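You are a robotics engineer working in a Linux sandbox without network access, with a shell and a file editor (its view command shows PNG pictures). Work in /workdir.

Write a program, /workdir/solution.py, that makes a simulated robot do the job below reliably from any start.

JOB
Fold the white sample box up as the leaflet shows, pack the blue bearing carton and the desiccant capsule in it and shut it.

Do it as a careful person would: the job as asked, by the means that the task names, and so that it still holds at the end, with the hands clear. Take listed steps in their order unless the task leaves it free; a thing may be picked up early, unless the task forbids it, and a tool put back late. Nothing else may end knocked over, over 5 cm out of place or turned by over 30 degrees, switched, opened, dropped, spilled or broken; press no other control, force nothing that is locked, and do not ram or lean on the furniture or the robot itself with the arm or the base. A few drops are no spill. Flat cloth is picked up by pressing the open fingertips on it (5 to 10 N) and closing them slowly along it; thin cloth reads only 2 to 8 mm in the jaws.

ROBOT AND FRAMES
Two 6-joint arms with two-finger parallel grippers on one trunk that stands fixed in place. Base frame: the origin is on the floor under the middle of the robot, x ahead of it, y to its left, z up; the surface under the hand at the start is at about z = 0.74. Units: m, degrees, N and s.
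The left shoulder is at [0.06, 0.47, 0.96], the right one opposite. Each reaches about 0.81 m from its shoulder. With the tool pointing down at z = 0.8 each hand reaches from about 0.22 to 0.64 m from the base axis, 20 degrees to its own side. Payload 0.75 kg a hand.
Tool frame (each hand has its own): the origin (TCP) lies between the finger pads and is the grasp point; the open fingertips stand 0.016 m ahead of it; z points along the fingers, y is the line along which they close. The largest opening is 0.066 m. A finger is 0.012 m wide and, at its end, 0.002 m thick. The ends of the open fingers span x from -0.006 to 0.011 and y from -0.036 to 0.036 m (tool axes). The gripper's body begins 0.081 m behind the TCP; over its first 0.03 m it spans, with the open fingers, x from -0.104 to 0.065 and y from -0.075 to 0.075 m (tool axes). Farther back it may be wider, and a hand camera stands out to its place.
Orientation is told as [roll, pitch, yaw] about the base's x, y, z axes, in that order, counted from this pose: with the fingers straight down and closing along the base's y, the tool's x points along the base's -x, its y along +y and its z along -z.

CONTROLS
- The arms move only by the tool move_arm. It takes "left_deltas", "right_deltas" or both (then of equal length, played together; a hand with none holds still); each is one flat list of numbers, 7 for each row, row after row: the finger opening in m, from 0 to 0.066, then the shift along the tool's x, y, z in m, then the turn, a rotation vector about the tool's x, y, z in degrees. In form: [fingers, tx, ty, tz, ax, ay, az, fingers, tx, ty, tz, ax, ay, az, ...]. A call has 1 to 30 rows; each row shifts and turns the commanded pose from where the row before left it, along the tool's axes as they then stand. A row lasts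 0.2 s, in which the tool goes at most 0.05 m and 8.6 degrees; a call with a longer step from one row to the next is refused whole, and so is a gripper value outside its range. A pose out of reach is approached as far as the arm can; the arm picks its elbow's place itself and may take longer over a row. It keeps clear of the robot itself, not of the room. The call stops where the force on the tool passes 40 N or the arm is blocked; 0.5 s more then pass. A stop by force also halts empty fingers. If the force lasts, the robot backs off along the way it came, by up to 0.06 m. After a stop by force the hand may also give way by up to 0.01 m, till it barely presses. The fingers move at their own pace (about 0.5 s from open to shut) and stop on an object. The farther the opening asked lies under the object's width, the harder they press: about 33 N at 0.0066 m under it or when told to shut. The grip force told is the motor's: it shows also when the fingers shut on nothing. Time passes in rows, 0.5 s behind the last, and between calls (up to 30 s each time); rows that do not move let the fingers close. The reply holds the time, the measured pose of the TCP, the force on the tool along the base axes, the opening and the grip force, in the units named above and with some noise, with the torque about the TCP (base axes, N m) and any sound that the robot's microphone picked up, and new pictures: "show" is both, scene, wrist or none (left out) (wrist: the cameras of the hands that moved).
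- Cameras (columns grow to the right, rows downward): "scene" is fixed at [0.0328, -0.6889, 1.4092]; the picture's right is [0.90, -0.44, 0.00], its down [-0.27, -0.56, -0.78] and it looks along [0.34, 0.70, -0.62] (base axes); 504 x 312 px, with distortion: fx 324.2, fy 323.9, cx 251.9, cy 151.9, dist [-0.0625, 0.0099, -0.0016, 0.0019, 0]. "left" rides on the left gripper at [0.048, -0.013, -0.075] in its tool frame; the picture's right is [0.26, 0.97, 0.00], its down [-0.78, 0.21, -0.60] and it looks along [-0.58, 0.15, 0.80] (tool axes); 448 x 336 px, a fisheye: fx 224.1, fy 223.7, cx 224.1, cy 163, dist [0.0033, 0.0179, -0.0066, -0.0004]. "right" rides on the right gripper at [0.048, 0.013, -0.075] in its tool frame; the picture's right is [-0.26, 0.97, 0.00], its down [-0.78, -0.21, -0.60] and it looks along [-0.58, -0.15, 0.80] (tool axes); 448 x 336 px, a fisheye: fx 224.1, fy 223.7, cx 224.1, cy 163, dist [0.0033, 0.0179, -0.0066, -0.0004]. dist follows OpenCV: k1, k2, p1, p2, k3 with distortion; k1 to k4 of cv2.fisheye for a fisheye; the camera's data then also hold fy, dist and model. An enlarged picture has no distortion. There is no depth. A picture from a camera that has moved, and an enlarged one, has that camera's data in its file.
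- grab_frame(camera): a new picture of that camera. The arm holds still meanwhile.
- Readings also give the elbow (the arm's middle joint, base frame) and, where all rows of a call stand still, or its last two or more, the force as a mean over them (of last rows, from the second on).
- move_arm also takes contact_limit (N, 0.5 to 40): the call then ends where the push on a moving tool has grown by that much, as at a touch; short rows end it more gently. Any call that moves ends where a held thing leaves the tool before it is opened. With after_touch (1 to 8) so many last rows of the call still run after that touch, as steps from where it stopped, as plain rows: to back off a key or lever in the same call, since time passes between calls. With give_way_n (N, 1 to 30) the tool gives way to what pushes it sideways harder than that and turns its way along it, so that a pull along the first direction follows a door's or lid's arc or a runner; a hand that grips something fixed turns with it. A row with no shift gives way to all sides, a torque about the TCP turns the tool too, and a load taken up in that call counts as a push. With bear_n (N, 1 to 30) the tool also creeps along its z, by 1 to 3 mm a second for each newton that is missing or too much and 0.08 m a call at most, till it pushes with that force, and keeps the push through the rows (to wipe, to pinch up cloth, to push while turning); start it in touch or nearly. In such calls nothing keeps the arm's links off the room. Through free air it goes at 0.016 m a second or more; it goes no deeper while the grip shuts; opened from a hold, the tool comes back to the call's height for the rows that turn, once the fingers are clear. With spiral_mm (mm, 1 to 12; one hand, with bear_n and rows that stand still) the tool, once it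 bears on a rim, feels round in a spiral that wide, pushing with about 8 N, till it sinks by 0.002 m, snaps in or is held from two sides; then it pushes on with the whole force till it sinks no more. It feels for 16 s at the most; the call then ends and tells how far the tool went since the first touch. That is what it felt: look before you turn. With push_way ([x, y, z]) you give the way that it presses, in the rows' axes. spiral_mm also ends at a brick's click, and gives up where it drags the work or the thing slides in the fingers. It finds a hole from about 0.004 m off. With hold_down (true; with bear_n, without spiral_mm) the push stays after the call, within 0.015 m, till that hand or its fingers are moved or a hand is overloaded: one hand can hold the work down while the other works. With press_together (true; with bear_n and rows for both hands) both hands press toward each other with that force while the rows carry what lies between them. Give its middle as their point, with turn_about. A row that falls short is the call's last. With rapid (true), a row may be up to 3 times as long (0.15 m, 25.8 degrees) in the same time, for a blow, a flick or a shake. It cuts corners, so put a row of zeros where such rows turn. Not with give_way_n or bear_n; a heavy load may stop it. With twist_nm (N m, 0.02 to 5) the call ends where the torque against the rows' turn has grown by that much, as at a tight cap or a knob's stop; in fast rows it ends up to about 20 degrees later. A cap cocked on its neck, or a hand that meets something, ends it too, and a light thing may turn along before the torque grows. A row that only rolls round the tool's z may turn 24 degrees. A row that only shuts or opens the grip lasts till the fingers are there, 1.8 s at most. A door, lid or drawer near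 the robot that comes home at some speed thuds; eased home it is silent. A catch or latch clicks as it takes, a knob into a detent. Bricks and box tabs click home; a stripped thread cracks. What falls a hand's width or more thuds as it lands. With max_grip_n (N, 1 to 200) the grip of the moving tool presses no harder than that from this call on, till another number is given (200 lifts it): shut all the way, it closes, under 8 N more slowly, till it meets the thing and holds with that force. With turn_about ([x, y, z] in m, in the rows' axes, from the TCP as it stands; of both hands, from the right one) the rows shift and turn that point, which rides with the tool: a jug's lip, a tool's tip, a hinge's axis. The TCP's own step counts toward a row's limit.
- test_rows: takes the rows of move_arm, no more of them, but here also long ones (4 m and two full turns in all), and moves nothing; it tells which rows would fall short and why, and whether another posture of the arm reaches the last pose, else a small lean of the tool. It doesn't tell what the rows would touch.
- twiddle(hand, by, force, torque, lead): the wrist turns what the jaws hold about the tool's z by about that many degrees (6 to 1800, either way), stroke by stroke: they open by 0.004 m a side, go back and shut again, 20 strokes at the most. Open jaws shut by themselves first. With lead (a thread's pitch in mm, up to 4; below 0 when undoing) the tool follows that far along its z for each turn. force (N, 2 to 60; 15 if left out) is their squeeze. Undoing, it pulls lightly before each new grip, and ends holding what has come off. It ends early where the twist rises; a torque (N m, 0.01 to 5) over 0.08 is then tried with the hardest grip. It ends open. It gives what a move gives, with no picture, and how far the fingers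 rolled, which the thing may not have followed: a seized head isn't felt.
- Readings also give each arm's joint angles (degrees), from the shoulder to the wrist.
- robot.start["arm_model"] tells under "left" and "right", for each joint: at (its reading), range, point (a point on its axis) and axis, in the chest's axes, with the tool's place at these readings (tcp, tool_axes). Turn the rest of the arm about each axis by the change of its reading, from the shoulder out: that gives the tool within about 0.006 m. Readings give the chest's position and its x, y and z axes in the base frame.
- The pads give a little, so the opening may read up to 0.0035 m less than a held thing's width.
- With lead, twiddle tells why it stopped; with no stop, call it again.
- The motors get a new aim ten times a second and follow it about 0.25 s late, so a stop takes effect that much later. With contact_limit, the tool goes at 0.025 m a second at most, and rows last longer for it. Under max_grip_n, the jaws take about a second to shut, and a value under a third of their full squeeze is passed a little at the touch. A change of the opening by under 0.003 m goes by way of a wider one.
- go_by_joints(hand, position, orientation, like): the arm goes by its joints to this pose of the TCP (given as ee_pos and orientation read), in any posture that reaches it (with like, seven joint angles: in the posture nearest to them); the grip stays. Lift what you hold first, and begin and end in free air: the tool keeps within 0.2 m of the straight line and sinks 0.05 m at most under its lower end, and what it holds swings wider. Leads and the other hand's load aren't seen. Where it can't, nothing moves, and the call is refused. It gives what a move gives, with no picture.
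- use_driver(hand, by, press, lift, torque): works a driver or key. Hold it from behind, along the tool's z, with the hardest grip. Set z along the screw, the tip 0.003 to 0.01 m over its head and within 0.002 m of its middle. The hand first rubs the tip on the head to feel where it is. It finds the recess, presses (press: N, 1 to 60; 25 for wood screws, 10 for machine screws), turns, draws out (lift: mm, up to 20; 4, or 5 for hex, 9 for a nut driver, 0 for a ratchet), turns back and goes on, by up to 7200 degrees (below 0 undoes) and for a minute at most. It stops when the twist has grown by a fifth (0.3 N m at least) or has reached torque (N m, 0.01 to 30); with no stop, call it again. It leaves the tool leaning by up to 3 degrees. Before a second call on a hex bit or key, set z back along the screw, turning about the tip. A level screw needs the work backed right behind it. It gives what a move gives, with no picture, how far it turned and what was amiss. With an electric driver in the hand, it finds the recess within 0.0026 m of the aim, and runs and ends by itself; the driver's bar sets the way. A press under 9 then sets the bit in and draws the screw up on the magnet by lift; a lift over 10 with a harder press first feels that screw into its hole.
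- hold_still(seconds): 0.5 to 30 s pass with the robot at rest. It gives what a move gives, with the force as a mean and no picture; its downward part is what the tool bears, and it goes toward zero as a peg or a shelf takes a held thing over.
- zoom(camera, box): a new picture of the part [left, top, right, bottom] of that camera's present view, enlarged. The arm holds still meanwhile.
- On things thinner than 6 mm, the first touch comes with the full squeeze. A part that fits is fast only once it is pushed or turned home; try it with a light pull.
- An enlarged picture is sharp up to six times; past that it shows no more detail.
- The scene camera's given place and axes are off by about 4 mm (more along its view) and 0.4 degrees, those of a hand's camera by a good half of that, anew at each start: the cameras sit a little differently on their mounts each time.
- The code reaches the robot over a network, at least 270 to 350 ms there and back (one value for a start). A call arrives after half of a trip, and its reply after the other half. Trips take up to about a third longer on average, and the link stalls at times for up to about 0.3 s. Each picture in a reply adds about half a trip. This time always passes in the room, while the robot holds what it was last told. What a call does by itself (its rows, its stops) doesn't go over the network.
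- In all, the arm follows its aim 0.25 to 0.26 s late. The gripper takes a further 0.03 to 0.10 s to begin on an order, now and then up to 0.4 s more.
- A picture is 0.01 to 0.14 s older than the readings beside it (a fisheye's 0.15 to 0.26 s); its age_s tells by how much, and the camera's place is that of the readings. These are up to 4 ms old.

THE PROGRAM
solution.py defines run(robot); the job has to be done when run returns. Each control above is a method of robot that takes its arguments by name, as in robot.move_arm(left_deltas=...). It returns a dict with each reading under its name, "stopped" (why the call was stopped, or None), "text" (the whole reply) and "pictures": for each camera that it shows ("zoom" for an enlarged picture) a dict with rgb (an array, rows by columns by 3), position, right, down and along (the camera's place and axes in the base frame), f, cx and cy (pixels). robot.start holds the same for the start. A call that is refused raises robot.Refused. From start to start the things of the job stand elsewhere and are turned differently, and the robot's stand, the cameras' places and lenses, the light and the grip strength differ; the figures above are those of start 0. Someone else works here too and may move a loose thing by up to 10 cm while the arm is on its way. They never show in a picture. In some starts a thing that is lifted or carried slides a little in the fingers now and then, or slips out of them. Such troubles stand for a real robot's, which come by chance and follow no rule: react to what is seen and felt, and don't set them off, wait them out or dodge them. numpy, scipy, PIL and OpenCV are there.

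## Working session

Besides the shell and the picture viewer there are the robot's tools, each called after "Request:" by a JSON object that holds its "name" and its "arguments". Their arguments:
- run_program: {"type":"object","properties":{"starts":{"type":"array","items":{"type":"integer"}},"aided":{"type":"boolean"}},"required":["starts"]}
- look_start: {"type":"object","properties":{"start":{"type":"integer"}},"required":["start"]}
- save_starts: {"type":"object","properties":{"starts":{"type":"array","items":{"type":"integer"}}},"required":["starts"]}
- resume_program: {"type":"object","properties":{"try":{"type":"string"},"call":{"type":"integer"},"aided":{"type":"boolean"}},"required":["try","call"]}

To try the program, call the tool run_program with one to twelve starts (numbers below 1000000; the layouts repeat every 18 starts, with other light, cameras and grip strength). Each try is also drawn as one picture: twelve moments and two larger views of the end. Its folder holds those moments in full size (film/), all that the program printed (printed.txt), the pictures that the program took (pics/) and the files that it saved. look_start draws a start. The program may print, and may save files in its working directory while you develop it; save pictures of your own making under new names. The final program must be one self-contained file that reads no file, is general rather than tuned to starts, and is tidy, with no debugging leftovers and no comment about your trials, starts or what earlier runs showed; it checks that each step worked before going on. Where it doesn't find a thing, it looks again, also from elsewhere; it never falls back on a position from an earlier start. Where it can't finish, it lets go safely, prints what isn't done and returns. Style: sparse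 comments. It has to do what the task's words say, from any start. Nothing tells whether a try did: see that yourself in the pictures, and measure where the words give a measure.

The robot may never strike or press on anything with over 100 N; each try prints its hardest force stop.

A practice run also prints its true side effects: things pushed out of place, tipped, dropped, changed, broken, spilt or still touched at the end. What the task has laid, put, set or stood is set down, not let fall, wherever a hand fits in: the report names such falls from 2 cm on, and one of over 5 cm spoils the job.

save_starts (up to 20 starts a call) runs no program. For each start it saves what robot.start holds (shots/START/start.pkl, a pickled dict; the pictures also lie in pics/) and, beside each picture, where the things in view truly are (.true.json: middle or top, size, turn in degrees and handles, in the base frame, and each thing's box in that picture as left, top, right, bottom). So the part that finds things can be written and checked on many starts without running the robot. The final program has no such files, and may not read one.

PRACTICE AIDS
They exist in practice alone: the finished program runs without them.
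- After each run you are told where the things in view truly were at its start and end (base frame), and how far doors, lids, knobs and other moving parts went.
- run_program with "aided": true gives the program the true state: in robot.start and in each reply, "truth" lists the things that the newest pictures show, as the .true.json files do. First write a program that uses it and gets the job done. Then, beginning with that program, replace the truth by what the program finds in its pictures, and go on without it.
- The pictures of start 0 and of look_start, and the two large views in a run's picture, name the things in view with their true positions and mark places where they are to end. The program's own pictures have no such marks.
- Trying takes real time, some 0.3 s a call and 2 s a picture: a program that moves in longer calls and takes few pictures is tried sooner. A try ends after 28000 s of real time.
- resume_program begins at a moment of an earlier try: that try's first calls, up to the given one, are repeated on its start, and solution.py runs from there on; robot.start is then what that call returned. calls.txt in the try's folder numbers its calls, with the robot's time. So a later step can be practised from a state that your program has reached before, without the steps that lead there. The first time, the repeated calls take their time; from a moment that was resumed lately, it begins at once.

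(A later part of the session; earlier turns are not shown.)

```bash
cd /workdir && sed -n 1774,1800p solution.py; wc -l runs/114_start4030/calls.txt; sed -n 385,432p runs/114_start4030/calls.txt | cut -c1-170; ls runs/114_start4030/pics | grep png | tail -32 | tr '\n' ' '
```

```text
        route = [(min(start[0], route[0][0]), max(start[1], route[0][1]), 27)] + route + [(x, y, floor + 12)]
        path = [self.grip(lean, *start, GRIP_HEIGHT + 27, turn, 0)]
        path += [self.grip(lean, *p, GRIP_HEIGHT + h, yaw, 0) for *p, h in route]
        try:
            self.move("left", path, step=15, turn=5, carrying=True)
        except Trouble:
            self.check_hold(name)
            here = self.rig.left.pose.p
            self.move("left", path[int(np.argmin([np.linalg.norm(pose.p - here) for pose in path]))::-1], step=15, turn=5)
            self.set_down(name, lean, *start, 0, turn)
            raise
        self.check_hold(name)
        self.set_down(name, lean, x, y, floor, yaw)

    def set_down(self, name, lean, x, y, floor, yaw):
        z, gap = GRIP_HEIGHT + floor, ITEM_WIDTH[name] + 11
        self.move("left", self.grip(lean, x, y, z - 1, yaw, 0), step=4, rest=2, carrying=True)
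        self.move("left", [self.grip(lean, x, y, height, yaw, gap) for height in (z, z, z, 70)], step=10)
        self.items[name] = vec(x, y, yaw * DEG)

    def find_items(self):
        """Looks the table over for both things, from more places if need be."""
        missing, self.table_views = set(PLACES), []
        for x, y, lean in SEARCH:
            self.go("left", Pose((x, y, TABLE + 0.21), aim(0, -12, lean), OPEN), height=180)
            self.table_views.insert(0, self.rig.view("left"))
            if len(self.table_views) == len(SEARCH):
447 runs/114_start4030/calls.txt
385 1022.5 s grab_frame
386 1027.7 s move_arm
387 1028.1 s grab_frame
388 1031.2 s move_arm
389 1032.9 s move_arm
390 1035.3 s move_arm
391 1036.4 s go_by_joints
392 1037.6 s go_by_joints
393 1040.3 s move_arm
394 1044.7 s move_arm
395 1047.0 s move_arm
396 1047.4 s zoom
397 1048.0 s grab_frame
398 1048.6 s grab_frame
399 1052.9 s move_arm
400 1053.3 s grab_frame
401 1058.5 s move_arm
402 1059.0 s grab_frame
403 1062.1 s move_arm
404 1063.8 s move_arm
405 1070.8 s move_arm
406 1072.4 s move_arm
407 1074.5 s move_arm
408 1077.3 s move_arm
409 1081.9 s move_arm
410 1082.2 s zoom
411 1082.8 s grab_frame
412 1083.4 s grab_frame
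413 1087.8 s move_arm
414 1088.1 s grab_frame
415 1091.7 s move_arm
416 1092.1 s grab_frame
417 1094.9 s move_arm
418 1096.6 s move_arm
419 1103.5 s move_arm
420 1107.5 s move_arm
421 1109.6 s move_arm
422 1112.3 s move_arm
423 1116.8 s move_arm
424 1117.3 s zoom
425 1117.9 s grab_frame
426 1118.5 s grab_frame
427 1122.7 s move_arm
428 1123.1 s grab_frame
429 1126.8 s move_arm
430 1128.9 s move_arm
431 1132.8 s move_arm
432 1139.7 s move_arm
398_left.png 399_right.png 408_zoom.png 409_right.png 415_zoom.png 416_right.png 424_zoom.png 425_left.png 426_right.png 434_zoom.png 435_right.png 437_zoom.png 438_right.png 441_left.png 444_left.png 453_zoom.png 454_left.png 455_right.png 457_left.png 459_left.png 468_zoom.png 469_left.png 470_right.png 472_left.png 474_left.png 482_zoom.png 483_left.png 484_right.png 486_left.png 502_zoom.png 503_left.png 504_right.png 
```

```bash
cd /workdir && sed -n 1676,1692p solution.py; sed -n 640,684p solution.py; python3 -c "
import cv2,numpy as np
d='runs/114_start4030/pics/'
ims=[cv2.resize(cv2.imread(d+n),(448,336)) for n in ('441_left.png','444_left.png','454_left.png','457_left.png','459_left.png','469_left.png')]
cv2.imwrite('my/slip4030.png',np.vstack([np.hstack(ims[:3]),np.hstack(ims[3:])]))"; ls runs/114_start4030
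```

```text
                pass

    def achieve(self, what, done, act, check, tries=4, enough=None):
        """Acts and checks, again and again till the step is done."""
        for _ in range(tries):
            if done():
                return
            try:
                act()
            except Trouble as trouble:
                print(f"trying to {what}: {trouble}")
                self.back_off()
            check()
        if not (enough or done)():
            raise Unfinished(what)

    def bend(self, what, hinges, least, act, enough=None, tries=4, also=()):
                if lowest(pose) < -0.003:
                    raise Trouble(f"the {h} hand would strike the table")
        while plan:
            plan = plan[self.play(plan[:30], carrying):]
        if free:
            for h in paths:
                self.arms[h].learn()

    def play(self, plan, carrying):
        """One call to the robot; gives the number of rows that were done."""
        goals = {h: arm.goal for h, arm in self.arms.items()}
        call = {h + "_deltas": sum((self.arms[h].row(poses[h]) for poses in plan), []) for h in plan[0]}
        reply = self.take(self.robot.move_arm(**call))
        stopped = reply["stopped"]
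        if stopped:
            self.anchor()
            if carrying or "left the tool" not in stopped:
                raise Trouble(stopped)
            # Card that eases off the fingers counts as a lost hold, and the stop takes the push off both hands.
            row = re.search(r"row (\d+)", stopped)
            done = int(np.clip(int(row[1]), 1, len(plan))) if row else len(plan)
            self.move(step=5, **(goals | plan[done - 1]))
            return done
        for h in plan[0]:
            if f"{h} hand out of reach" in reply["text"]:
                self.arms[h].margin += 4 * MM * ("robot's body" in reply["text"])
                self.anchor()
                raise Trouble(f"the {h} hand fell short")
        return len(plan)

    def view(self, camera, window=None):
        """A new picture, or an enlarged part of it, with its camera where the calibration puts it."""
        if window is None:
            view = View(self.robot.grab_frame(camera=camera)["pictures"][camera])
        else:
            view = View(self.robot.zoom(camera=camera, box=[int(v) for v in window])["pictures"]["zoom"])
        if camera in HANDS:
            view.hand, view.q = camera, self.arms[camera].q
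        view.arms = [part for h, arm in self.arms.items()
                     for part in arm_parts(h, arm.q + self.calibration.offsets(h), arm.gap)]
        view.clear = unhidden(self.calibration.place(view))
        view.span, view.tone = self.span, self.tones.get(view.hand)
        return view


calls.txt
film
film.png
pics
printed.txt
solution.py
```

View /workdir/my/slip4030.png

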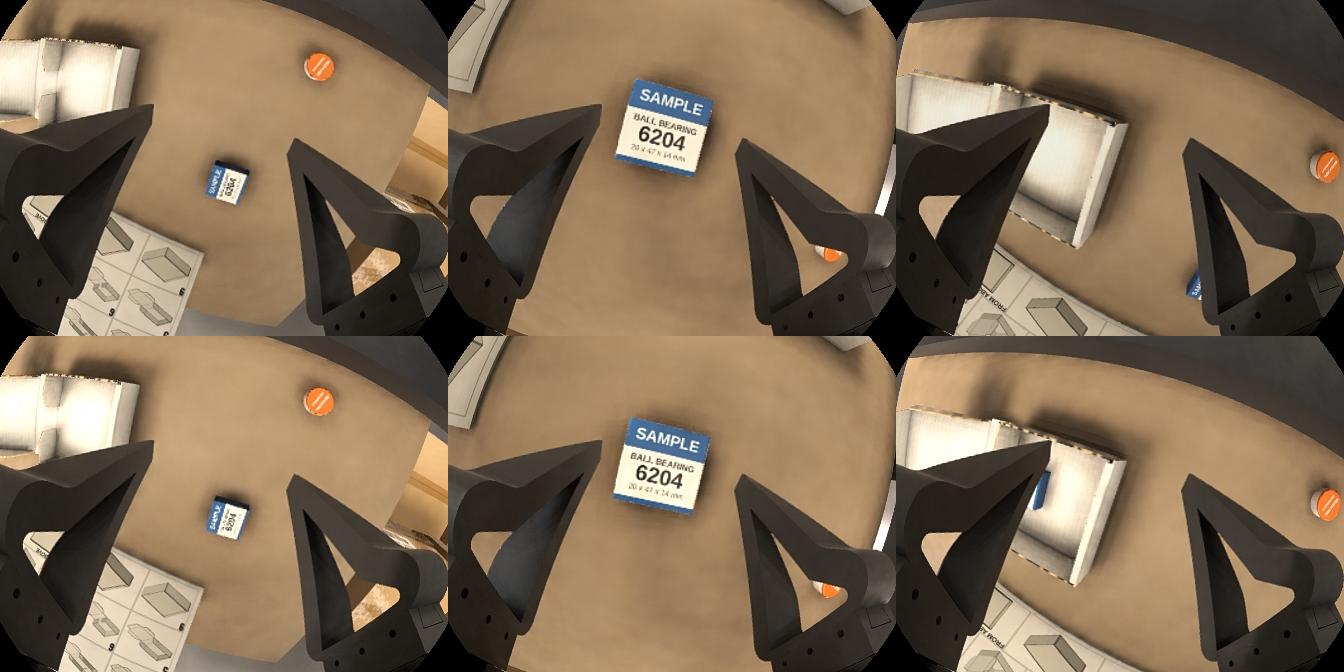

